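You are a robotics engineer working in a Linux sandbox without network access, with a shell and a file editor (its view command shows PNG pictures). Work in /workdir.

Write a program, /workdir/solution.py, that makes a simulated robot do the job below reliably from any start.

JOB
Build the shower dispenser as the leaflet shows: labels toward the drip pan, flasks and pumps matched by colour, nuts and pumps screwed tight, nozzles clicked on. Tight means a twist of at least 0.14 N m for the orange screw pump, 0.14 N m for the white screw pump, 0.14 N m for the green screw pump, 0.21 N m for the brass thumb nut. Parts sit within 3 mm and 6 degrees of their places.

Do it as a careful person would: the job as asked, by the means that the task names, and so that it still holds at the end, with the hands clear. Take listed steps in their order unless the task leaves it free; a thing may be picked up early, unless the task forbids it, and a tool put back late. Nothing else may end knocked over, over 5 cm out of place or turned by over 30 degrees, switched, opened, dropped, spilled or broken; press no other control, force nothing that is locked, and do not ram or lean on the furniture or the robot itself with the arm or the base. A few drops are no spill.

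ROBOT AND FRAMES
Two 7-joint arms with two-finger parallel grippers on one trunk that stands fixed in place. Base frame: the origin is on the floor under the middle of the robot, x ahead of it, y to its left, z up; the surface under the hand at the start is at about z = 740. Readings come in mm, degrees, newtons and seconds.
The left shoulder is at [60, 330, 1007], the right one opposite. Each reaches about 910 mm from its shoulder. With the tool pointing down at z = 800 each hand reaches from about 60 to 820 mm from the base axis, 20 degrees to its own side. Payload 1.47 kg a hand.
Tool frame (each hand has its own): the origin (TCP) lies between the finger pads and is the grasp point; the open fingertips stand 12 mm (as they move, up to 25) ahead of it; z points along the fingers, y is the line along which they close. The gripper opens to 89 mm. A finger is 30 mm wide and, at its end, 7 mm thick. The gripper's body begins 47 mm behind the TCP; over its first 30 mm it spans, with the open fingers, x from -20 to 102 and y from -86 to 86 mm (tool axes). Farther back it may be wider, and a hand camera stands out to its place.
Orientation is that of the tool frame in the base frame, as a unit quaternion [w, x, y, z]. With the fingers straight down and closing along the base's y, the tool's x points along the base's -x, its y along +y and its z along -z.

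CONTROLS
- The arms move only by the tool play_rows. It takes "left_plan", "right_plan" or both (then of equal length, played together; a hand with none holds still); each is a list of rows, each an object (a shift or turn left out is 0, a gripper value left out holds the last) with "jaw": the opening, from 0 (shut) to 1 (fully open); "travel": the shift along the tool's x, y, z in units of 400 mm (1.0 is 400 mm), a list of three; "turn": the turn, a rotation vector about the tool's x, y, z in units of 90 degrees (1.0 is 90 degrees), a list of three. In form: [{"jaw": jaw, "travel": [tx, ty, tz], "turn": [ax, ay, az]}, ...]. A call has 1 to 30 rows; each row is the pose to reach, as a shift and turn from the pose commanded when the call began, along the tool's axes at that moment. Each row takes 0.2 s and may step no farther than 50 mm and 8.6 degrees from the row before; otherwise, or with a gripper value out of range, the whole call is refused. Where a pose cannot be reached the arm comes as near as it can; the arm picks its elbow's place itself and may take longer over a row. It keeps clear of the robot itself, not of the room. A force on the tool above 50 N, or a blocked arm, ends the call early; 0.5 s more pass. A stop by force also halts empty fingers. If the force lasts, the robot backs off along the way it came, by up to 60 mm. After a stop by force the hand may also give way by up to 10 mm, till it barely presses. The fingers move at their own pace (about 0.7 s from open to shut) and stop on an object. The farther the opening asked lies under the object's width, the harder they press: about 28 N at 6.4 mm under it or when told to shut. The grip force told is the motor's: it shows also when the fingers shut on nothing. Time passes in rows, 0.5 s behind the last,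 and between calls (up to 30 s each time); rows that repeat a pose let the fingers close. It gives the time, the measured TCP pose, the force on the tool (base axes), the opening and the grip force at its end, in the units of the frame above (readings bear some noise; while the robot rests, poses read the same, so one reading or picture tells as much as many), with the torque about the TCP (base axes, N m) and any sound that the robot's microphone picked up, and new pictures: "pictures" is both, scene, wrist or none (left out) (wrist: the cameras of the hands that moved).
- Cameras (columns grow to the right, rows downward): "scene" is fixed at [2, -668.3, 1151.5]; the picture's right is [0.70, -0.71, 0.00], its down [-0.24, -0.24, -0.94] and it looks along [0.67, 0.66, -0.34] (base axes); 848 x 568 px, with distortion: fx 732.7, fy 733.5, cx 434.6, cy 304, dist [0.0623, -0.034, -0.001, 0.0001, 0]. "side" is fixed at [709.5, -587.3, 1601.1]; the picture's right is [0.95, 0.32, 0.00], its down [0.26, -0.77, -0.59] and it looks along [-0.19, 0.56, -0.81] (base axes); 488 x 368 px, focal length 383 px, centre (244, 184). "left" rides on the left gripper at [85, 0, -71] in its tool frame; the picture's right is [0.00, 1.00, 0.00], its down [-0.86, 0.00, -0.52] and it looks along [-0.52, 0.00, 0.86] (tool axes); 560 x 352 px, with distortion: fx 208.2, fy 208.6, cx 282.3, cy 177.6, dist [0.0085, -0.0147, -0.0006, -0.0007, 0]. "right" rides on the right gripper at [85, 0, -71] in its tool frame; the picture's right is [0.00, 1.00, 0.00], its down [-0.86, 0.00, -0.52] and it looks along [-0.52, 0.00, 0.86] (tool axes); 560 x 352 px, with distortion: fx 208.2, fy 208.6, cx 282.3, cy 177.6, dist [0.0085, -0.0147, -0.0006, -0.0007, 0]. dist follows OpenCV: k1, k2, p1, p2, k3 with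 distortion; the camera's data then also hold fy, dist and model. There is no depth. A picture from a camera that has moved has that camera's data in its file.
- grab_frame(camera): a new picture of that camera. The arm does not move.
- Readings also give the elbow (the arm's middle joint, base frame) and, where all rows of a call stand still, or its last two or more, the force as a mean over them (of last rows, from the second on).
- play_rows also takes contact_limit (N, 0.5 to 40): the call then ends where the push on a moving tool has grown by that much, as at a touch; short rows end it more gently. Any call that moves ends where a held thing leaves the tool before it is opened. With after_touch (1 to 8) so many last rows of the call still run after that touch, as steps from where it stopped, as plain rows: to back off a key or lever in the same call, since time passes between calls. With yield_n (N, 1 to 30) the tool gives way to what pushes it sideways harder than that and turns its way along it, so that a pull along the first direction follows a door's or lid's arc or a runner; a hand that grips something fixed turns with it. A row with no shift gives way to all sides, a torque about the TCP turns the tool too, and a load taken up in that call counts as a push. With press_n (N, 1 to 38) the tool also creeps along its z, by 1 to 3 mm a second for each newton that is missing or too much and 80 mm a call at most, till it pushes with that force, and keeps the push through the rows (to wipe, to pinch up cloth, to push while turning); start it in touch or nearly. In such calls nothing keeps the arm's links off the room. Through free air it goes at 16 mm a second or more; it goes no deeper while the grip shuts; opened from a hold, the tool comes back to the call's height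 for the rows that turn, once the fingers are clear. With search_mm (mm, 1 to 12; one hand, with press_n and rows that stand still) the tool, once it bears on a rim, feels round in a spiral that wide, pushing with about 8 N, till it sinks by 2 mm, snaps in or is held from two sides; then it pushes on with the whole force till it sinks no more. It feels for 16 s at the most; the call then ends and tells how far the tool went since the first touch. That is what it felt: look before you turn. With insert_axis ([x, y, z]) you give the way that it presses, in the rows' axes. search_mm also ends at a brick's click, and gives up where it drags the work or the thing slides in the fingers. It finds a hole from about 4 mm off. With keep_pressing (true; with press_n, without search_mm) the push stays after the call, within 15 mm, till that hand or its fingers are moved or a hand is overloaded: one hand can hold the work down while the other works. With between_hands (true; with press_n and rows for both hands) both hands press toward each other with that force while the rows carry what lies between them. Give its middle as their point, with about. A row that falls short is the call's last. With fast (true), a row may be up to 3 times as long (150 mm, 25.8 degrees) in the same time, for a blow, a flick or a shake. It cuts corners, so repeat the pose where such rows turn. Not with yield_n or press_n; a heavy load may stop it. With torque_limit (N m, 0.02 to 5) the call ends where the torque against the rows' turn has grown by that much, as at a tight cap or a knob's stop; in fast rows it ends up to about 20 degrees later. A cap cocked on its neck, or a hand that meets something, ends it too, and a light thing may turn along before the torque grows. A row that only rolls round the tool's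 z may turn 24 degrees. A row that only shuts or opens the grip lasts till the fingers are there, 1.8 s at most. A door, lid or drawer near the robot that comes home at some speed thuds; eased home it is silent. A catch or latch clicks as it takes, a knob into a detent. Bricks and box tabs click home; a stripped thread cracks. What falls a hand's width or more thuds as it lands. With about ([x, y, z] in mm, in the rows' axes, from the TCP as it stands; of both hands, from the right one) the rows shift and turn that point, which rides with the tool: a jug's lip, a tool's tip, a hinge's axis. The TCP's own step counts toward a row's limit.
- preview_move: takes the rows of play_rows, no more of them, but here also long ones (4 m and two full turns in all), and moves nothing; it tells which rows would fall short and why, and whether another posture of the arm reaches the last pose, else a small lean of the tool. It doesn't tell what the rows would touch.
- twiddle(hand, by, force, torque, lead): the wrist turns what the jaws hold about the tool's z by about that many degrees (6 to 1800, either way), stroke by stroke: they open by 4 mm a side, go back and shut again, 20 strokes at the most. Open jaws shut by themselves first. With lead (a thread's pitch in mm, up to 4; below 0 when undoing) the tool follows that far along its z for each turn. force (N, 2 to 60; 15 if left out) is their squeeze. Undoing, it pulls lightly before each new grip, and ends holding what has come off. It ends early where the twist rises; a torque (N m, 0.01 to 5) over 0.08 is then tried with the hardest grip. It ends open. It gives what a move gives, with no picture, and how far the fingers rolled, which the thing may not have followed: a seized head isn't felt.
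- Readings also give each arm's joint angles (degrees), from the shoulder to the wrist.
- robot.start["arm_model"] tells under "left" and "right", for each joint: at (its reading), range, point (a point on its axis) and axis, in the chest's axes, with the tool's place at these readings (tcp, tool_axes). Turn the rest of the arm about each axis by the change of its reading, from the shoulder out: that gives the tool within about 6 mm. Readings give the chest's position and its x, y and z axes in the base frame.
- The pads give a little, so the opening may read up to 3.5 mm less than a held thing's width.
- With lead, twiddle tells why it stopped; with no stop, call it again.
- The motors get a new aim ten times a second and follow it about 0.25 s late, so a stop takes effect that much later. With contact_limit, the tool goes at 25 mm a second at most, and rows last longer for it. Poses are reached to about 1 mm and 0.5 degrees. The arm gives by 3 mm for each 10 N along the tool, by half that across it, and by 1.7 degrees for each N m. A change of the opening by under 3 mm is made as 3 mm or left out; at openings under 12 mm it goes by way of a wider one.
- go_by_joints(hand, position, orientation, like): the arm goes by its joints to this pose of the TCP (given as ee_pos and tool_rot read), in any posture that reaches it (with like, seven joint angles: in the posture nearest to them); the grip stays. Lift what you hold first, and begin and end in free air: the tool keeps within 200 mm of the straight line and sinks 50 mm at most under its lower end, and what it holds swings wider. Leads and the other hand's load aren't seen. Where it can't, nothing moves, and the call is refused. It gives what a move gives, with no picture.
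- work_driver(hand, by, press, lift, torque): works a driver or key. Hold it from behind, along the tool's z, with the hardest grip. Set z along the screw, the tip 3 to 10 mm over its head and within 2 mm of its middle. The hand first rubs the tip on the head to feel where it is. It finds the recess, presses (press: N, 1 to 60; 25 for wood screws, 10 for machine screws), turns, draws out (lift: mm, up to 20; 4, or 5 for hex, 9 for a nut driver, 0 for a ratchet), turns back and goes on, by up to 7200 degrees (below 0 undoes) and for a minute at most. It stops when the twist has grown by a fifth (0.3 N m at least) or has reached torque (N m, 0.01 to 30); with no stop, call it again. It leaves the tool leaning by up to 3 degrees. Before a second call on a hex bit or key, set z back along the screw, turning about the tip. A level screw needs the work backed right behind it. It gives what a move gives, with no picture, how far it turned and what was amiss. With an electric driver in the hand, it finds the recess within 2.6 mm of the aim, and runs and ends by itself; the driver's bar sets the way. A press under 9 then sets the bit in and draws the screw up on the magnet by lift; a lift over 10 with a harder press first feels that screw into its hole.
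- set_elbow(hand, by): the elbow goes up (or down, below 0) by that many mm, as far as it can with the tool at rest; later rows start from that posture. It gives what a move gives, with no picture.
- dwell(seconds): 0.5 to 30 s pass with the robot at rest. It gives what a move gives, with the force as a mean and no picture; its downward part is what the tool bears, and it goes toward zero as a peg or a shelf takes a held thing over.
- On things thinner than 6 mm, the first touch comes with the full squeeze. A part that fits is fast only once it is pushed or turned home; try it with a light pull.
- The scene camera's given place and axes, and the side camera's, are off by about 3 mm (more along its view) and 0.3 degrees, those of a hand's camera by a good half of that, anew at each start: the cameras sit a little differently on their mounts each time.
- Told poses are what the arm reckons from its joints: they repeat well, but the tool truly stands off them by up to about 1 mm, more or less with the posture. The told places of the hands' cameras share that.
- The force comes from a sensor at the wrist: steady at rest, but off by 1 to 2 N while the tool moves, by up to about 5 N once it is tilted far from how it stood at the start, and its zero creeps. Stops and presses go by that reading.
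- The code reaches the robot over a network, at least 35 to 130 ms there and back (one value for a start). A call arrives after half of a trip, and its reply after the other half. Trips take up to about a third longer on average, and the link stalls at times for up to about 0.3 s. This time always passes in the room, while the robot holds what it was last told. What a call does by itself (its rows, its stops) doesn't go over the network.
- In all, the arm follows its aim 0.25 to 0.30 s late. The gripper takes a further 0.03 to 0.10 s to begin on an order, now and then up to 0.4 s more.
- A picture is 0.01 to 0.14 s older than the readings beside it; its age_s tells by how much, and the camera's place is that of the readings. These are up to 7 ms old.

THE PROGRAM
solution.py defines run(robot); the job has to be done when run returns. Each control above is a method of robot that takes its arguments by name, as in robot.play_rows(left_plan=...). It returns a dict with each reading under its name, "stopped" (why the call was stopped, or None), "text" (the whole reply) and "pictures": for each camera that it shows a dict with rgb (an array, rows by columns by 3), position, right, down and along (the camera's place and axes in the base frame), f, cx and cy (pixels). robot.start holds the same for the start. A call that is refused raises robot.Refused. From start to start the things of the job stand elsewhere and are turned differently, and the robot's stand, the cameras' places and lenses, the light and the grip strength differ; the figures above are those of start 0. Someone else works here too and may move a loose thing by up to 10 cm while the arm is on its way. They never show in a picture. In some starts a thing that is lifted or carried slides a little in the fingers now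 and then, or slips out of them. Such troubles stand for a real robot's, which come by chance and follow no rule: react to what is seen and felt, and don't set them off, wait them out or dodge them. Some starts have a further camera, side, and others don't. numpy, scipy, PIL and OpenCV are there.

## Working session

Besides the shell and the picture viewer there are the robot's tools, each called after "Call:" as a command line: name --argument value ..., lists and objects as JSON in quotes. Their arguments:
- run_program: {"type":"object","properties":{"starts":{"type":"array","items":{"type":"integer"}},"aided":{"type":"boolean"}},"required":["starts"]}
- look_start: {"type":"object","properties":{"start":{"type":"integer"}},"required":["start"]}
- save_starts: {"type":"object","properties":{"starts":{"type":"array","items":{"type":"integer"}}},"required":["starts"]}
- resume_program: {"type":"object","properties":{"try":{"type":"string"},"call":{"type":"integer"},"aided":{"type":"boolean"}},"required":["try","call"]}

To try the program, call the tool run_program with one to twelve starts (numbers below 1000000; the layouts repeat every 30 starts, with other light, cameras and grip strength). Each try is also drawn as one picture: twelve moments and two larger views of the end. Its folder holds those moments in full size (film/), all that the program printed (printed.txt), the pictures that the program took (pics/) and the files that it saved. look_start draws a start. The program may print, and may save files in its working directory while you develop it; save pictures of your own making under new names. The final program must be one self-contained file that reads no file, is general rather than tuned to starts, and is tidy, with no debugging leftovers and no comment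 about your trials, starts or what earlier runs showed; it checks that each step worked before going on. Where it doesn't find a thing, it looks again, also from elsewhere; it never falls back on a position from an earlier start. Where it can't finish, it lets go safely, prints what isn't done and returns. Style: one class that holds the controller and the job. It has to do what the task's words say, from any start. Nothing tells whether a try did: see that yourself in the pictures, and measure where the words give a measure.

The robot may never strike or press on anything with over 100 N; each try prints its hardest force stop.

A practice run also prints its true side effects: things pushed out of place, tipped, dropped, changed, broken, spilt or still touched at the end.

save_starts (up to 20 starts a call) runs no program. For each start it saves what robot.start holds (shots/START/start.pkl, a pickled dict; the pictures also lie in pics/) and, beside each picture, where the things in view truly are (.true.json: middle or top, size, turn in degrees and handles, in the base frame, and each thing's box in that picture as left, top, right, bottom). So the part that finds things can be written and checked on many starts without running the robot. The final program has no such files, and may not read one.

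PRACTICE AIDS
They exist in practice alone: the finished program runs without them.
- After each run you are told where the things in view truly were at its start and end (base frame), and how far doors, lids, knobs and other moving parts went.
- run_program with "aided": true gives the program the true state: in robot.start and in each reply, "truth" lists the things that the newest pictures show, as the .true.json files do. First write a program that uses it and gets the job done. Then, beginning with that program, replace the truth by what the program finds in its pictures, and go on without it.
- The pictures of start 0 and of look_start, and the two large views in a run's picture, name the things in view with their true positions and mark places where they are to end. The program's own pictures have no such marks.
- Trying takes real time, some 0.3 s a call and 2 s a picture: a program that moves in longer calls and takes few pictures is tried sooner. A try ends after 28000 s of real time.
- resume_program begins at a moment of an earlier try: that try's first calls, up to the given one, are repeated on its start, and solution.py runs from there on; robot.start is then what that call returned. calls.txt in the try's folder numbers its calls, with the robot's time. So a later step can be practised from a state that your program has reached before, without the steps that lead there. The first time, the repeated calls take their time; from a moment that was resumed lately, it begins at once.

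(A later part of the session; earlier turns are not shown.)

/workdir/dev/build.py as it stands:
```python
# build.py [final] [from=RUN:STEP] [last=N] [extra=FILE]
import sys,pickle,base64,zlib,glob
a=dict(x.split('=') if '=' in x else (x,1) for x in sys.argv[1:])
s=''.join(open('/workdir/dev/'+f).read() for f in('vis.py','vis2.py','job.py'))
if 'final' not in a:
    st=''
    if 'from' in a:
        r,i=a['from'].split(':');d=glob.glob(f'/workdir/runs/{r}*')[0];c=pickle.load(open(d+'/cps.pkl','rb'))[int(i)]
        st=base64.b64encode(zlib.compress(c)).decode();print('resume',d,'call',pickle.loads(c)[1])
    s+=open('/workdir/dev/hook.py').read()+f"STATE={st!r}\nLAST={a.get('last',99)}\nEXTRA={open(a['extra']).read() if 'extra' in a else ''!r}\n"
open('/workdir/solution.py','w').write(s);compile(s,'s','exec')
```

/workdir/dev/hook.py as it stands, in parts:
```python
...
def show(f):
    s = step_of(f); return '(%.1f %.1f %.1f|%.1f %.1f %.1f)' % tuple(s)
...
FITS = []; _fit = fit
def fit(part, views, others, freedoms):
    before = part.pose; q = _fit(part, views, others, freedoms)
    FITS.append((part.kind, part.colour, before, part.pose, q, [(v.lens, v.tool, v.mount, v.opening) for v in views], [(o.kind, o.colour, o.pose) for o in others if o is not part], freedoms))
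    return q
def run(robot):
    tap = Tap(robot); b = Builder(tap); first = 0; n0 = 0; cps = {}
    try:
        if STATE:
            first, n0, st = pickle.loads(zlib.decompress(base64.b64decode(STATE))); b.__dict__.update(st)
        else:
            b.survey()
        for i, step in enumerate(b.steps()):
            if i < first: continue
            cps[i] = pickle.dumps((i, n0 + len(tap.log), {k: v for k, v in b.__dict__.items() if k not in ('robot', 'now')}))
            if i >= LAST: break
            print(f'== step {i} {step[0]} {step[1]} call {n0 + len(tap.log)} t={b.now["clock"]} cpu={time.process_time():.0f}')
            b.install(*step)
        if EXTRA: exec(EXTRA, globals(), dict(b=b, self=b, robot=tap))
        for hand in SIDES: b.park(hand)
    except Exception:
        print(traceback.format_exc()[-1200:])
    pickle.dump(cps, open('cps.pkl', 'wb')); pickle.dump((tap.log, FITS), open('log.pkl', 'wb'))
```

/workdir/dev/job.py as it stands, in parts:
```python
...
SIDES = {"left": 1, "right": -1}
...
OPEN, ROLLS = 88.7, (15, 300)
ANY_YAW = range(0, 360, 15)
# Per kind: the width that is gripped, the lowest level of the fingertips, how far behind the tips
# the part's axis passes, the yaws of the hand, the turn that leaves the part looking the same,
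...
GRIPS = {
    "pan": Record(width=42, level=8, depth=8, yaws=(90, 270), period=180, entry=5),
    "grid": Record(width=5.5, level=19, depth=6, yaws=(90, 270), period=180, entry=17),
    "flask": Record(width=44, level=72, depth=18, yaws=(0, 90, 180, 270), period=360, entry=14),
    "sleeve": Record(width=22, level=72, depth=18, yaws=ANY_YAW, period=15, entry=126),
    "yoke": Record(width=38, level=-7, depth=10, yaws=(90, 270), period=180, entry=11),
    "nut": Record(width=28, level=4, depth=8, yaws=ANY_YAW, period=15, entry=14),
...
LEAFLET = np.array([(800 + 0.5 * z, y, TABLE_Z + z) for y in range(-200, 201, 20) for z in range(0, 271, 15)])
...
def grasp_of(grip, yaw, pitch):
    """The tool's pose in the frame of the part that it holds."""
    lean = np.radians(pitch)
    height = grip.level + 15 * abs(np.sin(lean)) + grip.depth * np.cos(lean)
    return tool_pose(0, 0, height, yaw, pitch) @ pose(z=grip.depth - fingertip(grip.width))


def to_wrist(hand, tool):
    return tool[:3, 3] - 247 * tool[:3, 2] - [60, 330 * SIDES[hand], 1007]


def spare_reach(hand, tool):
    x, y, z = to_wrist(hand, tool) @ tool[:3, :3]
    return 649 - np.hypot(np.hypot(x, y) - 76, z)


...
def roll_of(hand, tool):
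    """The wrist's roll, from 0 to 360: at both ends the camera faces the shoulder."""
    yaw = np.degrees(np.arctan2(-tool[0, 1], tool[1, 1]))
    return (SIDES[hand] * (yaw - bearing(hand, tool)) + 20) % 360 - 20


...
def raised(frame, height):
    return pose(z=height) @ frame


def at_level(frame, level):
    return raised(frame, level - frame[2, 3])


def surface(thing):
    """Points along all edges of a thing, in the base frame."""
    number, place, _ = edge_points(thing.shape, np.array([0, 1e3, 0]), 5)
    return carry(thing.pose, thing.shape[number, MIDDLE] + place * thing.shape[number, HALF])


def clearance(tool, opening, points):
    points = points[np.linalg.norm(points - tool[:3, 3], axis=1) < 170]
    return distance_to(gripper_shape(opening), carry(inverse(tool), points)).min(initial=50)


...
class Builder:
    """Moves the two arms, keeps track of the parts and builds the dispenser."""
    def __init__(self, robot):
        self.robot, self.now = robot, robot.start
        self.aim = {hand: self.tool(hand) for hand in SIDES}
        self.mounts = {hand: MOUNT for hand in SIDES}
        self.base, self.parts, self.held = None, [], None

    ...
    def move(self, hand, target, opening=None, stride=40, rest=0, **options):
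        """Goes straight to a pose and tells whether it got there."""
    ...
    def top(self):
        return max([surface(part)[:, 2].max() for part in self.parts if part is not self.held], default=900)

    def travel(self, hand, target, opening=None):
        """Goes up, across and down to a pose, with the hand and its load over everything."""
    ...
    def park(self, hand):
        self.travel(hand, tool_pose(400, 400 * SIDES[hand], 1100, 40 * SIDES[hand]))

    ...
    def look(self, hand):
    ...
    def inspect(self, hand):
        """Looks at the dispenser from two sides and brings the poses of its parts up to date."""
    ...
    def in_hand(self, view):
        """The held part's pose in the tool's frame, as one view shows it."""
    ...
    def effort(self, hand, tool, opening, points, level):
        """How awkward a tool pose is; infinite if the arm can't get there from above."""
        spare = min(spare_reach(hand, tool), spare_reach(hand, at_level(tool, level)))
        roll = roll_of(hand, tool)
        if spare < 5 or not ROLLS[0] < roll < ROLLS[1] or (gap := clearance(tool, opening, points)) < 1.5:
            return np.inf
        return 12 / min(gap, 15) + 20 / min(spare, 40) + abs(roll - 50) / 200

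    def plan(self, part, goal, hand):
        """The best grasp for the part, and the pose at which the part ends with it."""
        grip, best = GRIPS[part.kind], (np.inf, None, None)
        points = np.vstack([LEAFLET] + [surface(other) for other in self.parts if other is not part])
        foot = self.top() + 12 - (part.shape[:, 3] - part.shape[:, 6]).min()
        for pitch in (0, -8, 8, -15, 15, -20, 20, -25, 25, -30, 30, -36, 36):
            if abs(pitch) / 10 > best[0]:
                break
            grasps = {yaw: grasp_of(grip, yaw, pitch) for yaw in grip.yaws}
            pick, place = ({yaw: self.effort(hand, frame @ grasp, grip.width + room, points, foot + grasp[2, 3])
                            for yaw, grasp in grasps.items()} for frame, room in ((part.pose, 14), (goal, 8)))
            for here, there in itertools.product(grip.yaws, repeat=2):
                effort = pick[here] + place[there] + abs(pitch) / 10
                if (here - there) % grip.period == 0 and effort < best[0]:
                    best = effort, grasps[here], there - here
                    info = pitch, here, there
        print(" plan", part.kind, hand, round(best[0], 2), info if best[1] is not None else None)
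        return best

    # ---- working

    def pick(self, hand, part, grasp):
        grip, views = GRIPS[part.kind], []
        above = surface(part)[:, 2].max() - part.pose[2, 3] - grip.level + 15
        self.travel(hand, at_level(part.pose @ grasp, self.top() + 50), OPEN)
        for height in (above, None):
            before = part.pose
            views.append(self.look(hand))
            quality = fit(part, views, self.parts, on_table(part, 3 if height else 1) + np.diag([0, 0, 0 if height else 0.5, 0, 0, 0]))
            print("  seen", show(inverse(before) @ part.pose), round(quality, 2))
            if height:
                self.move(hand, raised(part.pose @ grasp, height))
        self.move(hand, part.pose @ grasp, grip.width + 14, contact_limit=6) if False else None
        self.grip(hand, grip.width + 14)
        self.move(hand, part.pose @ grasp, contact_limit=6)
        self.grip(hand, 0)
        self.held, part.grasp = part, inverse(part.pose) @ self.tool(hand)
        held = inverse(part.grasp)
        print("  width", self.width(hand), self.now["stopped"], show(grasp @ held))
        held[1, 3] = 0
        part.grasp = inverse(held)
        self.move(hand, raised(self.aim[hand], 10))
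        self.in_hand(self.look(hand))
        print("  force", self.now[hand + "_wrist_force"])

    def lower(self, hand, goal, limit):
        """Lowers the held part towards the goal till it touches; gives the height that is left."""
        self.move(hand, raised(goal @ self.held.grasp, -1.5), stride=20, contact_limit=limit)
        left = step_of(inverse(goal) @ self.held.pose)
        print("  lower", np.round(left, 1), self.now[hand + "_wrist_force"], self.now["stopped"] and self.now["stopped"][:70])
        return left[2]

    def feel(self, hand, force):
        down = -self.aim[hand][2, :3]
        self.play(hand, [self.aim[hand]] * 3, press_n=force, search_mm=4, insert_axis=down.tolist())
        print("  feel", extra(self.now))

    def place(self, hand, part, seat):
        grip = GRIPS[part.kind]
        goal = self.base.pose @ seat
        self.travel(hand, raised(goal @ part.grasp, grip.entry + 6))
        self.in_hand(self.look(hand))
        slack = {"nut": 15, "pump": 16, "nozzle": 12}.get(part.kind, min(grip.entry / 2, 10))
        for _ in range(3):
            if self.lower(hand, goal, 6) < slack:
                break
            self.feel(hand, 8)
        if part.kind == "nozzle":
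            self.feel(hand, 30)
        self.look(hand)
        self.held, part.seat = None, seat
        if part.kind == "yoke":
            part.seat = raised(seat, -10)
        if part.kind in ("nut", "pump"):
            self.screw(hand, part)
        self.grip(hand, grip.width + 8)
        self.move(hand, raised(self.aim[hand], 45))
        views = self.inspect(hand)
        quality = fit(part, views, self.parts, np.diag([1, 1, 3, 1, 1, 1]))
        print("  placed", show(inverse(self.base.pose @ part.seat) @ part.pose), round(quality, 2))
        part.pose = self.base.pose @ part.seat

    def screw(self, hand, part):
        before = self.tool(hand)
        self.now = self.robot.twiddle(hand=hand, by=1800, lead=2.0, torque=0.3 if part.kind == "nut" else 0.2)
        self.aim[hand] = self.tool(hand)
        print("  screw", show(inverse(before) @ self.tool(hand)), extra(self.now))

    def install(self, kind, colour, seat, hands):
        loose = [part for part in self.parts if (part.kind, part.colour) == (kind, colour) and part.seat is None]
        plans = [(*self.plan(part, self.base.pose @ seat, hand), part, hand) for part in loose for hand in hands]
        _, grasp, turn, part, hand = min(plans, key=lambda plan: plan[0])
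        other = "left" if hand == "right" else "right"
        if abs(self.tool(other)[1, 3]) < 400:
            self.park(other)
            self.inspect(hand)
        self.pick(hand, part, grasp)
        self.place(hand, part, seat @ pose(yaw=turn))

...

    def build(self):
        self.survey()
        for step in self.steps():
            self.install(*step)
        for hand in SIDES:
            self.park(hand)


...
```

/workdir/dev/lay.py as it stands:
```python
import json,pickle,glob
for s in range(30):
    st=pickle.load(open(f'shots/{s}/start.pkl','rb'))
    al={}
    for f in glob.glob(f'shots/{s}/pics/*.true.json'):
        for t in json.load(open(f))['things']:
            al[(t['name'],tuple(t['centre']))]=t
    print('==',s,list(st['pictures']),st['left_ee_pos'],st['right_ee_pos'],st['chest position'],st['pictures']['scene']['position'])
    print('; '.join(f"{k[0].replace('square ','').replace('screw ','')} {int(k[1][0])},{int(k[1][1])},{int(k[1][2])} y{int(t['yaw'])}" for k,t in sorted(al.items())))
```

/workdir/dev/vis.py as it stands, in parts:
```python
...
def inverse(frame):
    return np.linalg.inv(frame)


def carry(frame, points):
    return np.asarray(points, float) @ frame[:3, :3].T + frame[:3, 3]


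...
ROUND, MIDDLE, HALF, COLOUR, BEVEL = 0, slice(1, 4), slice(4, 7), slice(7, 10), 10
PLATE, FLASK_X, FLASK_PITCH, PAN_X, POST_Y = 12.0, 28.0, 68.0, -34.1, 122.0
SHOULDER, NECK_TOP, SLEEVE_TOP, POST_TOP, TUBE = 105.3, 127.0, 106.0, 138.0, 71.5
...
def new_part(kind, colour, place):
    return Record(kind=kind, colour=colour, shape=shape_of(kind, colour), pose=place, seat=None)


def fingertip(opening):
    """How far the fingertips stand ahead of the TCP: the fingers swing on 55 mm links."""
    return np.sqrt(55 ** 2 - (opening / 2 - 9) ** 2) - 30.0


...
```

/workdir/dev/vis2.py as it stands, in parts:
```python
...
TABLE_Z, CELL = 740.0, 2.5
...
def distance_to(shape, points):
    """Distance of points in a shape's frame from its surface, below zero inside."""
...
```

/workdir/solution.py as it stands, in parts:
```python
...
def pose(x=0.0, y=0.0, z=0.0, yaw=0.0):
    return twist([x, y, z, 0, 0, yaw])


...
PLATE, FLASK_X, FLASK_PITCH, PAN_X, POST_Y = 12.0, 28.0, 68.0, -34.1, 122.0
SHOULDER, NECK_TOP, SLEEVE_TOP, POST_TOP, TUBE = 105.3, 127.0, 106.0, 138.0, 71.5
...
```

```bash
cd /workdir
cat > dev/q.py <<'EOF'
exec(open('dev/off.py').read()+open('dev/job.py').read())
i,n,st=pickle.loads(pickle.load(open('runs/007_start0/cps.pkl','rb'))[7])
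b=Builder.__new__(Builder);b.__dict__.update(st)
part=[p for p in b.parts if p.kind=='yoke'][0];grip=GRIPS['yoke'];goal=b.base.pose@pose(FLASK_X,0,PLATE+SLEEVE_TOP+10)
pts=np.vstack([LEAFLET]+[surface(o) for o in b.parts if o is not part]);foot=b.top()+12;print(foot)
for pitch in (15,20,25,30,36,-25,-30):
  for yaw in (90,270):
    g=grasp_of(grip,yaw,pitch)
    print(pitch,yaw,[(round(spare_reach('left',f@g)),round(spare_reach('left',at_level(f@g,foot+g[2,3]))),round(roll_of('left',f@g)),round(clearance(f@g,38+r,pts),1)) for f,r in((part.pose,14),(goal,8))])
EOF
python3 dev/q.py
```

```text
890.7260352254923
15 90 [(18, 4, 112, np.float64(-1.8)), (73, 68, 120, np.float64(5.1))]
15 270 [(-43, -59, 301, np.float64(-3.3)), (-8, -13, 310, np.float64(5.1))]
20 90 [(26, 13, 110, np.float64(-1.8)), (84, 80, 119, np.float64(4.8))]
20 270 [(-55, -70, 303, np.float64(-3.5)), (-22, -27, 311, np.float64(4.8))]
25 90 [(33, 21, 108, np.float64(-1.8)), (95, 91, 117, np.float64(4.6))]
25 270 [(-67, -81, 304, np.float64(-3.7)), (-37, -41, 312, np.float64(4.6))]
30 90 [(38, 29, 107, np.float64(-0.9)), (105, 101, 115, np.float64(4.8))]
30 270 [(-80, -92, 305, np.float64(-4.2)), (-50, -55, 313, np.float64(4.8))]
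36 90 [(44, 38, 105, np.float64(-0.1)), (116, 113, 113, np.float64(4.9))]
36 270 [(-95, -105, 306, np.float64(-4.3)), (-67, -70, 314, np.float64(4.9))]
-25 90 [(-67, -81, 124, np.float64(-3.7)), (-37, -41, 132, np.float64(4.6))]
-25 270 [(33, 21, 288, np.float64(-1.8)), (95, 91, 297, np.float64(4.6))]
-30 90 [(-80, -92, 125, np.float64(-4.2)), (-50, -55, 133, np.float64(4.8))]
-30 270 [(38, 29, 287, np.float64(-0.9)), (105, 101, 295, np.float64(4.8))]
```

```bash
cd /workdir && python3 - <<'EOF'
s=open('dev/job.py').read()
s=s.replace('''"yoke": Record(width=38, level=-7, depth=10, yaws=(90, 270), period=180, entry=11)''','''"yoke": Record(width=38, level=1.2, depth=4, yaws=(90, 270), period=180, entry=21)''')
s=s.replace('''    height = grip.level + 15 * abs(np.sin(lean)) + grip.depth * np.cos(lean)
''','''    height = grip.level + 15 * abs(np.sin(lean)) * (grip.level > 2) + grip.depth * np.cos(lean)
''')
s=s.replace('''def to_wrist''','''def overhang(part, grasp):
    """How high over its support a part has to be let go, lest the fingertips touch first."""
    corners = carry(grasp, [(x, 0, fingertip(GRIPS[part.kind].width)) for x in (-15, 15)])
    return max(0.0, 1 - corners[:, 2].min())


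def to_wrist''')
i=s.index('    def plan(');j=s.index('    # ---- working')
s=s[:i]+'''    def plan(self, part, goal, pitches=PITCHES, also=()):
        """The best hand and grasp to bring the part to the goal, and the turn it ends with."""
        grip, best = GRIPS[part.kind], Record(effort=np.inf, part=part)
        points = np.vstack([LEAFLET] + [surface(other) for other in self.parts + list(also) if other is not part])
        foot = self.top() + 12 - (part.shape[:, 3] - part.shape[:, 6]).min()
        for pitch, hand in itertools.product(pitches, SIDES):
            grasps = {yaw: grasp_of(grip, yaw, pitch) for yaw in grip.yaws}
            drop = overhang(part, grasps[grip.yaws[0]])
            extra = abs(pitch) / 10 + 0.7 * (hand != self.hand)
            if extra + 2.6 > best.effort or drop > part.pose[2, 3] - TABLE_Z + 1:
                continue
            pick, place = ({yaw: self.effort(hand, frame @ grasp, grip.width + room, points, foot + grasp[2, 3])
                            for yaw, grasp in grasps.items()}
                           for frame, room in ((part.pose, 12), (raised(goal, drop + 2), 8)))
            for here, there in itertools.product(grip.yaws, repeat=2):
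                if (here - there) % grip.period == 0 and pick[here] + place[there] + extra < best.effort:
                    best = Record(effort=pick[here] + place[there] + extra, part=part, hand=hand,
                                  grasp=grasps[here], turn=pose(yaw=there - here), info=(hand, pitch, here, there))
        return best

    def free_spots(self, part):
        """Upright poses of the part on the bare table, the roomiest first."""
        points = np.vstack([surface(other) for other in self.parts if other is not part])
        spots = [pose(x, y, TABLE_Z, yaw) for x in range(420, 530, 12) for y in range(-200, 320, 20)
                 for yaw in (0, -15, 15)]
        column = part.shape[:1].copy()
        column[:, 6] = 1e3
        room = [min(distance_to(column, carry(inverse(spot), points)).min(), 70) - abs(spot[1, 3]) / 20
                if carry(spot, column[0, HALF] * [[-1, -1, 0], [-1, 1, 0]])[:, 0].min() > 392 else -1e3
                for spot in spots]
        return [spots[index] for index in np.argsort(room)[::-1] if room[index] > 0]

    def set_aside(self, part, goal, pitches=PITCHES, also=()):
        """Moves a part to a spot on the table from which it can be brought to its goal."""
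        for spot in self.free_spots(part)[:60:2]:
            part.pose, stands = spot, part.pose
            onward = self.plan(part, goal, pitches, also)
            part.pose = stands
            if onward.effort < np.inf and (plan := self.plan(part, spot)).effort < np.inf:
                print(" aside", show(spot), plan.info, onward.info)
                self.pick(plan)
                spot = spot @ plan.turn
                self.travel(plan.hand, raised(spot @ part.grasp, 15))
                self.lower(plan.hand, raised(spot, overhang(part, part.grasp)), 4)
                self.let_go(plan.hand)
                part.pose = at_level(part.pose, TABLE_Z)
                return

'''+s[j:]
s=s.replace('ANY_YAW = range(0, 360, 15)\n','ANY_YAW, PITCHES = range(0, 360, 15), (0, -8, 8, -15, 15, -20, 20, -25, 25, -30, 30, -36, 36)\n')
s=s.replace('self.base, self.parts, self.held = None, [], None','self.base, self.parts, self.held, self.hand = None, [], None, None')
s=s.replace('''    def pick(self, hand, part, grasp):
        grip, views = GRIPS[part.kind], []
''','''    def use(self, hand):
        if hand != self.hand:
            if self.hand:
                self.park(self.hand)
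            self.hand = hand
            self.inspect(hand)

    def let_go(self, hand):
        part, self.held = self.held, None
        self.grip(hand, GRIPS[part.kind].width + 8)
        self.move(hand, raised(self.aim[hand], 45))

    def pick(self, plan):
        hand, part, grasp = plan.hand, plan.part, plan.grasp
        grip, views = GRIPS[part.kind], []
        self.use(hand)
''')
s=s.replace('''        self.move(hand, part.pose @ grasp, grip.width + 14, contact_limit=6) if False else None
        self.grip(hand, grip.width + 14)
''','''        self.grip(hand, grip.width + 12)
''')
s=s.replace('''                self.move(hand, raised(part.pose @ grasp, height))
''','''                self.move(hand, raised(part.pose @ grasp, height), grip.width + 12)
''').replace('''        self.grip(hand, grip.width + 12)
''','')
i=s.index('    def place(');j=s.index('    def screw')
s=s[:i]+'''    def place(self, hand, part, seat):
        grip, drop = GRIPS[part.kind], overhang(part, part.grasp)
        goal = raised(self.base.pose @ seat, drop + 2 * (drop > 1))
        self.travel(hand, raised(self.base.pose @ seat @ part.grasp, grip.entry + 6))
        self.in_hand(self.look(hand))
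        if STOP == part.kind:
            self.goal = goal
            return True
        slack = {"nut": 15, "pump": 16, "nozzle": 12}.get(part.kind, min(grip.entry / 2, 10))
        for _ in range(3):
            if self.lower(hand, goal, 6) < slack:
                break
            self.feel(hand, 8)
        if part.kind == "nozzle":
            self.feel(hand, 30)
        self.look(hand)
        part.seat = seat
        if part.kind in ("nut", "pump"):
            self.screw(hand, part)
        self.let_go(hand)
        views = self.inspect(hand)
        quality = fit(part, views, self.parts, np.diag([1, 1, 3, 1, 1, 1]))
        print("  placed", show(inverse(self.base.pose @ part.seat) @ part.pose), round(quality, 2))
        part.pose = self.base.pose @ part.seat

'''+s[j:]
i=s.index('    def install(');j=s.index('    def build(')
s=s[:i]+'''    def loose(self, kind, colour):
        return [part for part in self.parts if (part.kind, part.colour) == (kind, colour) and part.seat is None]

    def free_yoke(self):
        """Sets the yoke aside if the flasks, once in, would bar the hand's way to it."""
        yoke, goal = self.loose("yoke", "steel")[0], self.base.pose @ pose(FLASK_X, 0, PLATE + SLEEVE_TOP)
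        coming = [new_part(kind, colour, self.base.pose @ seat)
                  for kind, colour, seat in self.steps() if kind in ("flask", "sleeve")]
        if self.plan(yoke, goal, also=coming).effort > 8:
            self.set_aside(yoke, goal, also=coming)

    def install(self, kind, colour, seat):
        pitches = [0] if kind == "nut" else PITCHES
        if kind == "flask" and colour == "orange":
            self.free_yoke()
        for _ in range(2):
            plan = min((self.plan(part, self.base.pose @ seat, pitches) for part in self.loose(kind, colour)),
                       key=lambda found: found.effort)
            if plan.effort < np.inf:
                break
            self.set_aside(plan.part, self.base.pose @ seat, pitches)
        print(" plan", round(plan.effort, 1), plan.info)
        self.pick(plan)
        return self.place(plan.hand, plan.part, seat @ plan.turn)

    def steps(self):
        pockets = {"orange": FLASK_PITCH, "white": 0, "green": -FLASK_PITCH}
        yield "pan", "blue", pose(PAN_X, 0, PLATE)
        yield "grid", "steel", pose(PAN_X, 0, PLATE + 3.6)
        for colour, y in pockets.items():
            yield "flask", colour, pose(FLASK_X, y, PLATE)
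        for y in (-POST_Y, POST_Y):
            yield "sleeve", "black", pose(FLASK_X, y, PLATE)
        yield "yoke", "steel", pose(FLASK_X, 0, PLATE + SLEEVE_TOP)
        for y in (POST_Y, -POST_Y):
            yield "nut", "brass", pose(FLASK_X, y, PLATE + SLEEVE_TOP + 6)
        for colour, y in pockets.items():
            yield "pump", colour, pose(FLASK_X, y, PLATE + NECK_TOP - 14)
        for colour, y in pockets.items():
            yield "nozzle", "black", pose(FLASK_X, y, PLATE + NECK_TOP + 11)

'''+s[j:]
open('dev/job.py','w').write(s)
s=open('dev/hook.py').read()
s=s.replace('''            b.install(*step)
''','''            if b.install(*step):
                cps[100 + i] = pickle.dumps((100 + i, n0 + len(tap.log), {k: v for k, v in b.__dict__.items() if k not in ('robot', 'now')}))
                print('stopped at call', n0 + len(tap.log)); break
''').replace("        for hand in SIDES: b.park(hand)\n","        if not b.held and b.hand: b.park(b.hand)\n")
open('dev/hook.py','w').write(s)
s=open('dev/build.py').read()
s=s.replace('''LAST={a''','''STOP={a.get('stop')!r}\\nLAST={a''')
open('dev/build.py','w').write(s)
EOF
python3 dev/build.py stop=yoke; python3 dev/lay.py | cut -c1-60 | head -32
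```

```text
== 0 ['scene', 'right', 'left', 'side'] [448.8, 113.8, 1038.
black nozzle 495,-385,749 y-116; black nozzle 500,-290,749 y
== 1 ['scene', 'right', 'left', 'side'] [369.1, 131.1, 1091.
black nozzle 447,-318,749 y-92; black nozzle 550,-243,749 y-
== 2 ['scene', 'right', 'left', 'side'] [442.9, 134.0, 1048.
black nozzle 529,-223,749 y-119; black nozzle 565,-306,749 y
== 3 ['scene', 'right', 'left', 'side'] [430.1, 171.1, 1018.
black nozzle 459,-382,749 y-52; black nozzle 535,-290,749 y-
== 4 ['scene', 'right', 'left', 'side'] [421.4, 192.3, 1034.
black nozzle 426,-200,749 y-93; black nozzle 518,-297,749 y-
== 5 ['scene', 'right', 'left', 'side'] [424.4, 183.6, 1040.
black nozzle 461,-406,749 y-88; black nozzle 523,-211,749 y-
== 6 ['scene', 'right', 'left', 'side'] [367.5, 134.0, 1086.
black nozzle 455,-276,749 y-89; black nozzle 534,-231,749 y-
== 7 ['scene', 'right', 'left', 'side'] [377.3, 105.9, 1110.
black nozzle 466,-404,749 y-83; black nozzle 490,-302,749 y-
== 8 ['scene', 'right', 'left', 'side'] [445.1, 127.2, 1004.
black nozzle 508,-245,749 y-136; black nozzle 512,-410,749 y
== 9 ['scene', 'right', 'left', 'side'] [476.5, 117.3, 1018.
black nozzle 530,-288,749 y-114; black nozzle 539,-230,749 y
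== 10 ['scene', 'right', 'left', 'side'] [411.8, 211.3, 1079
black nozzle 415,-169,749 y-91; black nozzle 504,-315,749 y-
== 11 ['scene', 'right', 'left', 'side'] [353.0, 169.7, 1100
black nozzle 444,-370,749 y-73; black nozzle 558,-281,749 y-
== 12 ['scene', 'right', 'left', 'side'] [438.4, 149.0, 1046
black nozzle 513,-324,749 y-76; black nozzle 552,-236,749 y-
== 13 ['scene', 'right', 'left', 'side'] [450.8, 104.8, 1007
black nozzle 440,-387,749 y-117; black nozzle 441,-307,749 y
== 14 ['scene', 'right', 'left', 'side'] [378.3, 101.7, 1109
black nozzle 491,-395,749 y-101; black nozzle 563,-246,749 y
== 15 ['scene', 'right', 'left', 'side'] [371.9, 124.8, 1076
black nozzle 463,-363,749 y-53; black nozzle 555,-298,749 y-
```

Call:
run_program --starts '[0,1,9]'

```text
start 0: the program ran to its end; ended at 422 s after 218 calls; force stops 0; side effects: disp yoke is still touched; picture: runs/008_start0/film.png
truly, at the start (base frame, mm): dispenser base middle [600.0, -40.0, 809.0], turned -88.0 degrees; square shampoo flask middle [756.0, 351.0, 803.0], turned -65.0 degrees; square conditioner flask middle [645.0, 188.0, 803.0], turned -101.0 degrees; square body wash flask middle [723.0, 243.0, 803.0], turned -70.0 degrees; yoke plate middle [715.0, 0.0, 759.0], turned -90.0 degrees; post sleeve middle [439.0, 167.0, 793.0], turned -95.0 degrees; post sleeve middle [587.0, 269.0, 793.0], turned -80.0 degrees; blue drip pan middle [515.0, 330.0, 750.0], turned -91.0 degrees; drip grid middle [446.0, 26.0, 755.0], turned -96.0 degrees; orange screw pump middle [670.0, -300.0, 803.0], turned -90.0 degrees; black nozzle middle [527.0, -219.0, 749.0], turned -96.0 degrees; white screw pump middle [670.0, -360.0, 803.0], turned -90.0 degrees; black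 nozzle middle [500.0, -290.0, 749.0], turned -107.0 degrees; green screw pump middle [670.0, -240.0, 803.0], turned -90.0 degrees; black nozzle middle [495.0, -385.0, 749.0], turned -116.0 degrees; brass thumb nut middle [406.0, -128.0, 750.0], turned -84.0 degrees
truly, at the end (base frame, mm): dispenser base middle [600.0, -40.0, 809.0], turned -88.0 degrees; square shampoo flask middle [627.0, 29.0, 816.0], turned -88.0 degrees; square conditioner flask middle [630.0, -39.0, 816.0], turned -88.0 degrees; square body wash flask middle [632.0, -107.0, 815.0], turned -88.0 degrees; yoke plate middle [630.0, -42.0, 908.0], turned -88.0 degrees; post sleeve middle [439.0, 167.0, 793.0], turned -95.0 degrees; post sleeve middle [625.0, 82.0, 805.0], turned -78.0 degrees; blue drip pan middle [483.0, 298.0, 750.0], turned -93.0 degrees; drip grid middle [567.0, -42.0, 767.0], turned -88.0 degrees; orange screw pump middle [670.0, -300.0, 803.0], turned -90.0 degrees; black nozzle middle [527.0, -219.0, 749.0], turned -96.0 degrees; white screw pump middle [670.0, -360.0, 803.0], turned -90.0 degrees; black nozzle middle [500.0, -290.0, 749.0], turned -107.0 degrees; green screw pump middle [670.0, -240.0, 803.0], turned -90.0 degrees; black nozzle middle [495.0, -385.0, 749.0], turned -116.0 degrees; brass thumb nut middle [406.0, -128.0, 750.0], turned -84.0 degrees
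ed (-0.1 0.1 1.7|0.4 0.1 -0.1) 0.48
== step 4 flask green call 132 t=249.2 cpu=36
 plan 5.6 ('left', 20, 90, 90)
  seen (-0.0 0.1 0.0|0.0 0.0 -0.9) 0.72
  seen (-0.1 -0.0 -0.2|0.0 0.0 0.1) 0.69
  width 43.9 None (-0.2 -0.1 -0.2|-0.0 -0.1 0.2)
  held (-0.1 1.5 0.0|0.5 0.1 -0.1) 0.4
  force [0.1, -0.1, -0.3]
  held (0.1 0.4 -0.4|-0.0 -0.4 -0.1) 0.51
  lower [-0.3 -0.2 10.4  0.1  0.   0.2] [-0.8, 0.2, -0.4] stopped in row 2 (left hand): the force on the tool changed by as much
  feel the left tool went since the first touch: [-2.5, 0.4, 0.3]
  lower [-0.6 -0.1  0.1 -0.1  0.   0.6] [0.7, 3.9, 11.1] None
  base (0.1 0.1 -0.5|0.0 -0.0 -0.1) 0.65
  placed (-0.5 -0.6 1.3|-0.0 0.2 -0.0) 0.52
== step 5 sleeve black call 155 t=305.1 cpu=37
 plan 4.6 ('right', 0, 0, 315)
  base (-0.4 -0.5 -0.4|-0.0 -0.0 0.1) 0.64
travel fell short , -65.3, -91.8, 79.9, -65.5, 92.6, -104.8]
right_elbow: [330.1, -298.7, 1128.1]
right hand out of reach, approached as far as the arm can: row 5 (row 5: joint 1 at its end (1 is at the shoulder); short by 27.0 mm and 0.0 degrees)
right joints allow a turn about the tool's z of: [280.0, -70.0]
chest position: [0.1, -0.1, 1007.1]
chest axes: [[1.0, 0.0, 0.0], [0.0, 1.0, 0.0001], [0.0, -0.0001, 1.0]]
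  seen (-0.9 -1.1 0.0|0.0 0.0 0.0) 0.8
  seen (-0.1 0.3 0.2|0.0 0.0 0.0) 0.83
  width 0.0 None (-64.2 78.1 -89.6|-0.0 0.2 -0.2)
  held (-0.0 -0.0 -0.0|0.0 -0.0 -0.0) 0.01
  force [-0.2, 0.0, 0.2]
  held (2.0 -0.5 0.4|0.6 1.0 -0.0) 0.24
  lower [ 0.2  0.4 -2.2  0.2  0.1  0.2] [-0.3, -0.1, 0.4] None
  base (-0.1 -0.1 0.1|-0.0 0.0 0.0) 0.64
  placed (0.2 -0.3 1.1|0.6 0.3 0.0) 0.17
== step 6 sleeve black call 180 t=352.0 cpu=41
 plan 4.7 ('left', 0, 45, 45)
  base (0.4 0.7 0.2|0.0 -0.0 -0.1) 0.64
  seen (0.3 0.1 0.0|0.0 0.0 0.0) 0.95
  seen (-0.2 -0.3 0.4|0.0 0.0 0.0) 0.94
  width 22.4 None (0.6 0.4 -0.1|0.0 -0.1 -0.0)
  held (-0.4 -0.7 0.7|0.1 -0.0 0.0) 0.95
  force [0.4, 0.3, -0.5]
  held (-0.5 -0.7 0.9|0.2 -0.2 0.0) 0.97
  lower [ 0.2 -0.6  1.3  0.  -0.1 -0.1] [0.3, 0.7, 1.0] stopped in row 7 (left hand): the force on the tool changed by as much
  base (0.0 -0.2 0.5|0.0 -0.0 -0.0) 0.64
  placed (0.0 -0.4 1.1|0.4 -0.2 -0.0) 0.98
== step 7 yoke steel call 206 t=403.5 cpu=43
 plan 5.2 ('left', 0, 90, 90)
  seen (-3.3 2.3 0.0|0.0 -0.0 0.2) 0.37
  seen (2.9 0.5 0.1|0.0 0.0 -0.2) 0.19
  width 38.1 None (2.5 0.9 -18.6|-0.2 -0.1 0.1)
  held (-4.4 0.1 1.6|-0.0 0.0 0.1) 0.21
  force [0.1, -0.2, -1.2]
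  held (-3.9 0.9 1.4|0.2 0.0 0.2) 0.13
stopped at call 218

start 1: the program ran to its end; ended at 350 s after 193 calls; force stops 0; side effects: disp yoke is still touched; picture: runs/008_start1/film.png
truly, at the start (base frame, mm): dispenser base middle [538.0, -43.0, 809.0], turned -89.0 degrees; square shampoo flask middle [769.0, 381.0, 803.0], turned -101.0 degrees; square conditioner flask middle [723.0, 202.0, 803.0], turned -82.0 degrees; square body wash flask middle [683.0, 345.0, 803.0], turned -124.0 degrees; yoke plate middle [715.0, 0.0, 759.0], turned -90.0 degrees; post sleeve middle [578.0, 237.0, 793.0], turned -66.0 degrees; post sleeve middle [615.0, 166.0, 793.0], turned -79.0 degrees; blue drip pan middle [446.0, 273.0, 750.0], turned -90.0 degrees; drip grid middle [422.0, -7.0, 755.0], turned -98.0 degrees; orange screw pump middle [670.0, -300.0, 803.0], turned -90.0 degrees; black nozzle middle [550.0, -243.0, 749.0], turned -107.0 degrees; white screw pump middle [670.0, -360.0, 803.0], turned -90.0 degrees; black nozzle middle [567.0, -317.0, 749.0], turned -60.0 degrees; green screw pump middle [670.0, -240.0, 803.0], turned -90.0 degrees; black nozzle middle [447.0, -318.0, 749.0], turned -92.0 degrees; brass thumb nut middle [402.0, -126.0, 750.0], turned -86.0 degrees
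truly, at the end (base frame, mm): dispenser base middle [538.0, -43.0, 809.0], turned -89.0 degrees; square shampoo flask middle [566.0, 26.0, 816.0], turned -89.0 degrees; square conditioner flask middle [567.0, -43.0, 816.0], turned -89.0 degrees; square body wash flask middle [791.0, 276.0, 762.0], turned -138.0 degrees; yoke plate middle [567.0, -42.0, 887.0], turned -90.0 degrees; post sleeve middle [569.0, -164.0, 805.0], turned 0.0 degrees; post sleeve middle [565.0, 80.0, 805.0], turned -63.0 degrees; blue drip pan middle [504.0, -43.0, 762.0], turned -89.0 degrees; drip grid middle [399.0, -9.0, 755.0], turned -89.0 degrees; orange screw pump middle [670.0, -300.0, 803.0], turned -90.0 degrees; black nozzle middle [550.0, -243.0, 749.0], turned -107.0 degrees; white screw pump middle [670.0, -360.0, 803.0], turned -90.0 degrees; black nozzle middle [567.0, -317.0, 749.0], turned -60.0 degrees; green screw pump middle [670.0, -240.0, 803.0], turned -90.0 degrees; black nozzle middle [447.0, -318.0, 749.0], turned -92.0 degrees; brass thumb nut middle [402.0, -126.0, 750.0], turned -86.0 degrees
 width 44.0 None (-0.3 -0.2 -0.3|-0.0 0.1 0.2)
  held (0.5 0.2 -0.8|-0.2 1.2 -0.0) 0.24
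  force [0.3, 0.4, 0.0]
  held (0.7 0.2 -0.8|-0.2 1.1 -0.1) 0.4
  lower [-0.  -0.   0.1  0.1 -0.   0.2] [-1.8, 1.0, 4.9] None
  base (0.3 0.0 -0.0|0.0 -0.0 -0.1) 0.7
  placed (-0.2 0.6 0.0|0.1 0.5 -0.3) 0.68
== step 3 flask white call 97 t=189.8 cpu=32
 plan 4.5 ('left', 8, 90, 90)
  seen (0.1 0.4 0.0|0.0 0.0 -0.4) 0.76
  seen (-0.1 -0.4 0.4|0.0 0.0 -0.1) 0.72
  width 44.4 None (-0.1 0.4 -0.2|-0.0 0.1 0.2)
  held (0.0 -0.3 1.9|0.2 0.4 -0.2) 0.75
  force [-0.2, 0.2, 0.0]
  held (0.7 -1.1 1.6|-0.1 -0.5 0.5) 0.48
  lower [ 0.6 -0.6  0.6 -0.   0.1 -0. ] [-0.7, 0.4, 3.8] None
  base (-0.2 -0.1 -0.1|-0.0 -0.0 -0.0) 0.71
  placed (0.1 -0.2 1.7|0.2 0.1 0.2) 0.46
== step 4 flask green call 118 t=222.4 cpu=34
 plan 3.9 ('left', 8, 90, 90)
  seen (0.5 -0.1 0.0|0.0 0.0 -0.1) 0.7
  seen (0.0 0.4 -0.6|0.0 0.0 0.1) 0.73
  width 44.0 None (0.3 0.5 0.3|0.1 -0.0 0.2)
  held (0.3 0.2 0.4|-0.6 0.2 0.1) 0.59
  force [0.1, 0.0, 0.0]
  held (0.5 2.6 1.2|-0.7 -0.3 0.1) 0.16
  lower [ 0.1 -0.5 -1.6 -0.1  0.1 -0.1] [0.3, 0.2, 0.7] None
  base (0.3 -0.1 -0.1|-0.0 -0.0 0.0) 0.63
  placed (-0.4 -0.5 -1.5|0.8 -0.5 0.1) 0.09
== step 5 sleeve black call 139 t=258.0 cpu=35
 plan 5.8 ('left', 15, 45, 105)
  seen (1.0 -0.8 0.0|0.0 0.0 0.0) 0.93
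  seen (0.0 -0.1 0.3|0.0 0.0 0.0) 0.91
  width 22.8 None (0.9 -0.2 -0.1|0.1 -0.1 0.2)
  held (0.6 -0.5 0.2|-0.4 0.2 -0.0) 0.88
  force [0.1, 0.3, -0.2]
  held (0.4 -0.5 0.3|-0.3 0.3 0.0) 0.62
  lower [ 0.5 -0.5  0.5  0.  -0.1  0.1] [-1.0, -0.1, 1.2] stopped in row 7 (left hand): the force on the tool changed by as much
  base (-0.2 0.1 0.0|-0.0 -0.0 0.1) 0.66
  placed (0.1 0.1 2.4|-0.4 0.2 -0.0) 0.84
== step 6 sleeve black call 160 t=298.1 cpu=38
 plan 4.0 ('left', 0, 30, 45)
  seen (0.4 -0.7 0.0|0.0 0.0 0.0) 0.93
  seen (0.1 -0.1 0.4|0.0 0.0 0.0) 0.93
  width 22.8 None (0.4 0.5 0.4|0.2 0.1 -0.1)
  held (-0.4 -0.1 0.8|0.1 0.2 -0.0) 0.9
  force [-0.1, 0.4, 0.3]
  held (-0.4 -0.2 0.9|0.1 0.1 -0.0) 0.97
  lower [ 0.3 -0.1  0.6 -0.   0.2 -0.1] [-1.1, 1.1, 4.8] None
  base (0.3 -0.0 -0.2|-0.0 -0.0 -0.1) 0.73
  placed (-0.3 0.8 1.0|0.2 0.1 -0.0) 0.97
== step 7 yoke steel call 181 t=331.5 cpu=40
 plan 7.6 ('left', 25, 90, 90)
  seen (-0.1 0.6 0.0|0.0 0.0 0.0) 0.95
  seen (0.7 0.1 0.8|0.0 0.0 0.0) 0.91
  width 38.0 None (-0.0 -0.0 -0.1|0.1 0.1 0.0)
  held (0.4 0.1 0.5|-0.3 0.2 -0.1) 0.87
  force [0.0, 0.3, -0.6]
  held (0.5 0.1 0.5|-0.1 0.0 -0.1) 0.78
stopped at call 193

start 9: the program ran to its end; ended at 406 s after 220 calls; force stops 0; side effects: disp yoke is still touched; picture: runs/008_start9/film.png
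truly, at the start (base frame, mm): dispenser base middle [573.0, -2.0, 809.0], turned -75.0 degrees; square shampoo flask middle [697.0, 381.0, 803.0], turned -121.0 degrees; square conditioner flask middle [629.0, 238.0, 803.0], turned -111.0 degrees; square body wash flask middle [780.0, 218.0, 803.0], turned -115.0 degrees; yoke plate middle [715.0, 0.0, 759.0], turned -90.0 degrees; post sleeve middle [568.0, 233.0, 793.0], turned -118.0 degrees; post sleeve middle [640.0, 342.0, 793.0], turned -80.0 degrees; blue drip pan middle [493.0, 272.0, 750.0], turned -105.0 degrees; drip grid middle [438.0, 54.0, 755.0], turned -91.0 degrees; orange screw pump middle [670.0, -300.0, 803.0], turned -90.0 degrees; black nozzle middle [539.0, -230.0, 749.0], turned -95.0 degrees; white screw pump middle [670.0, -360.0, 803.0], turned -90.0 degrees; black nozzle middle [530.0, -288.0, 749.0], turned -114.0 degrees; green screw pump middle [670.0, -240.0, 803.0], turned -90.0 degrees; black nozzle middle [556.0, -408.0, 749.0], turned -67.0 degrees; brass thumb nut middle [441.0, -260.0, 750.0], turned -56.0 degrees
truly, at the end (base frame, mm): dispenser base middle [573.0, -2.0, 809.0], turned -75.0 degrees; square shampoo flask middle [584.0, 70.0, 816.0], turned -75.0 degrees; square conditioner flask middle [601.0, 5.0, 816.0], turned 105.0 degrees; square body wash flask middle [619.0, -61.0, 816.0], turned -75.0 degrees; yoke plate middle [600.0, 4.0, 886.0], turned -75.0 degrees; post sleeve middle [632.0, -113.0, 805.0], turned -43.0 degrees; post sleeve middle [570.0, 123.0, 805.0], turned -65.0 degrees; blue drip pan middle [541.0, -11.0, 762.0], turned -75.0 degrees; drip grid middle [542.0, -11.0, 771.0], turned -75.0 degrees; orange screw pump middle [670.0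, -300.0, 803.0], turned -90.0 degrees; black nozzle middle [539.0, -230.0, 749.0], turned -95.0 degrees; white screw pump middle [670.0, -360.0, 803.0], turned -90.0 degrees; black nozzle middle [530.0, -288.0, 749.0], turned -114.0 degrees; green screw pump middle [670.0, -240.0, 803.0], turned -90.0 degrees; black nozzle middle [556.0, -408.0, 749.0], turned -67.0 degrees; brass thumb nut middle [441.0, -260.0, 750.0], turned -56.0 degrees
eld (0.3 -0.3 1.6|-0.0 0.1 -0.1) 0.62
  force [-0.3, 0.0, -1.0]
  held (0.3 -0.6 1.8|-0.0 0.1 0.0) 0.42
  lower [ 0.4  0.1  0.1 -0.   0.2  0.2] [-1.6, 1.1, 3.2] None
  base (0.0 0.3 -0.1|0.0 -0.0 -0.0) 0.66
  placed (-0.2 -0.5 0.7|-0.1 0.2 0.4) 0.54
== step 4 flask green call 118 t=225.9 cpu=35
 aside (420.0 -40.0 740.0|0.0 0.0 15.0) ('left', 15, 180, 180) ('right', 0, 270, 270)
  seen (-0.2 0.3 0.0|0.0 0.0 -0.5) 0.71
  seen (-0.2 -0.0 -0.1|0.0 0.0 0.0) 0.7
  width 44.0 None (0.1 -0.3 0.2|-0.2 0.0 -0.0)
  held (-2.0 0.5 0.5|0.2 1.0 -0.2) 0.51
  force [0.2, 0.0, -0.8]
  lower [-0.7  0.3  0.1 -0.   0.2 -0.2] [-0.7, 0.1, 0.9] None
 plan 3.9 ('right', 0, 270, 270)
  base (0.3 -1.4 -0.0|-0.0 -0.0 -0.1) 0.6
  seen (0.8 -1.1 0.0|0.0 0.0 0.0) 0.72
  seen (-0.2 -0.2 -0.5|-0.0 0.0 0.0) 0.72
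  width 44.0 None (0.3 -0.4 0.2|0.1 -0.0 0.1)
  held (0.2 -0.7 0.9|-0.6 -0.1 0.2) 0.63
  force [0.4, -0.1, -0.4]
  held (-0.1 -0.5 2.0|0.1 -0.1 0.1) 0.62
  lower [ 0.4  0.4  0.2  0.  -0.1  0.1] [0.3, 0.3, 3.1] None
  base (0.1 0.2 -0.1|-0.0 -0.0 0.1) 0.58
  placed (-0.1 -0.5 0.4|-0.1 0.2 0.0) 0.73
== step 5 sleeve black call 161 t=300.7 cpu=38
 plan 6.8 ('left', 15, 45, 105)
  base (-0.2 1.4 -0.5|0.0 -0.0 0.0) 0.61
  seen (0.5 -0.9 0.0|0.0 0.0 0.0) 0.95
  seen (-0.0 -0.0 0.4|0.0 0.0 0.0) 0.9
  width 22.7 None (-0.1 -1.0 -0.3|-0.3 0.1 0.2)
  held (0.4 -0.6 1.1|-0.2 0.3 0.0) 0.93
  force [0.6, 0.0, -1.2]
  held (0.1 0.3 0.5|-0.0 0.6 -0.0) 0.52
  lower [-0.5 -0.2  1.   0.1  0.1  0.1] [-1.0, -0.9, 0.1] stopped in row 7 (left hand): the force on the tool changed by as much
  base (0.0 -0.4 -0.0|0.0 -0.0 0.0) 0.63
  placed (-0.1 0.2 2.1|-0.5 0.1 0.0) 0.93
== step 6 sleeve black call 187 t=351.2 cpu=42
 plan 4.0 ('left', 0, 45, 45)
  seen (0.1 -0.6 0.0|0.0 0.0 0.0) 0.95
  seen (-0.0 0.0 0.8|0.0 0.0 0.0) 0.95
  width 22.4 None (0.1 -0.2 0.1|0.0 -0.1 -0.0)
  held (-0.3 -0.7 0.9|0.3 0.0 0.0) 0.95
  force [0.4, 0.0, -0.7]
  held (-0.3 -0.7 1.1|0.4 -0.1 0.0) 0.98
  lower [ 0.3  0.1  1.5  0.1 -0.1  0.2] [0.3, -0.2, 0.2] stopped in row 7 (left hand): the force on the tool changed by as much
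  base (-0.2 0.1 0.1|0.0 -0.0 -0.0) 0.66
  placed (0.0 0.3 1.5|0.1 0.2 -0.0) 0.98
== step 7 yoke steel call 208 t=386.9 cpu=44
 plan 7.7 ('left', 25, 90, 90)
  seen (-0.7 0.5 0.0|0.0 0.0 0.0) 0.98
  seen (0.2 0.2 1.1|0.0 0.0 0.0) 0.97
  width 38.1 None (0.1 0.2 0.1|-0.0 -0.1 -0.2)
  held (0.4 -0.1 -0.1|-0.3 0.2 0.1) 0.91
  force [0.8, -0.3, -1.9]
  held (0.3 -0.1 -0.1|-0.2 0.3 0.1) 0.86
stopped at call 220
```

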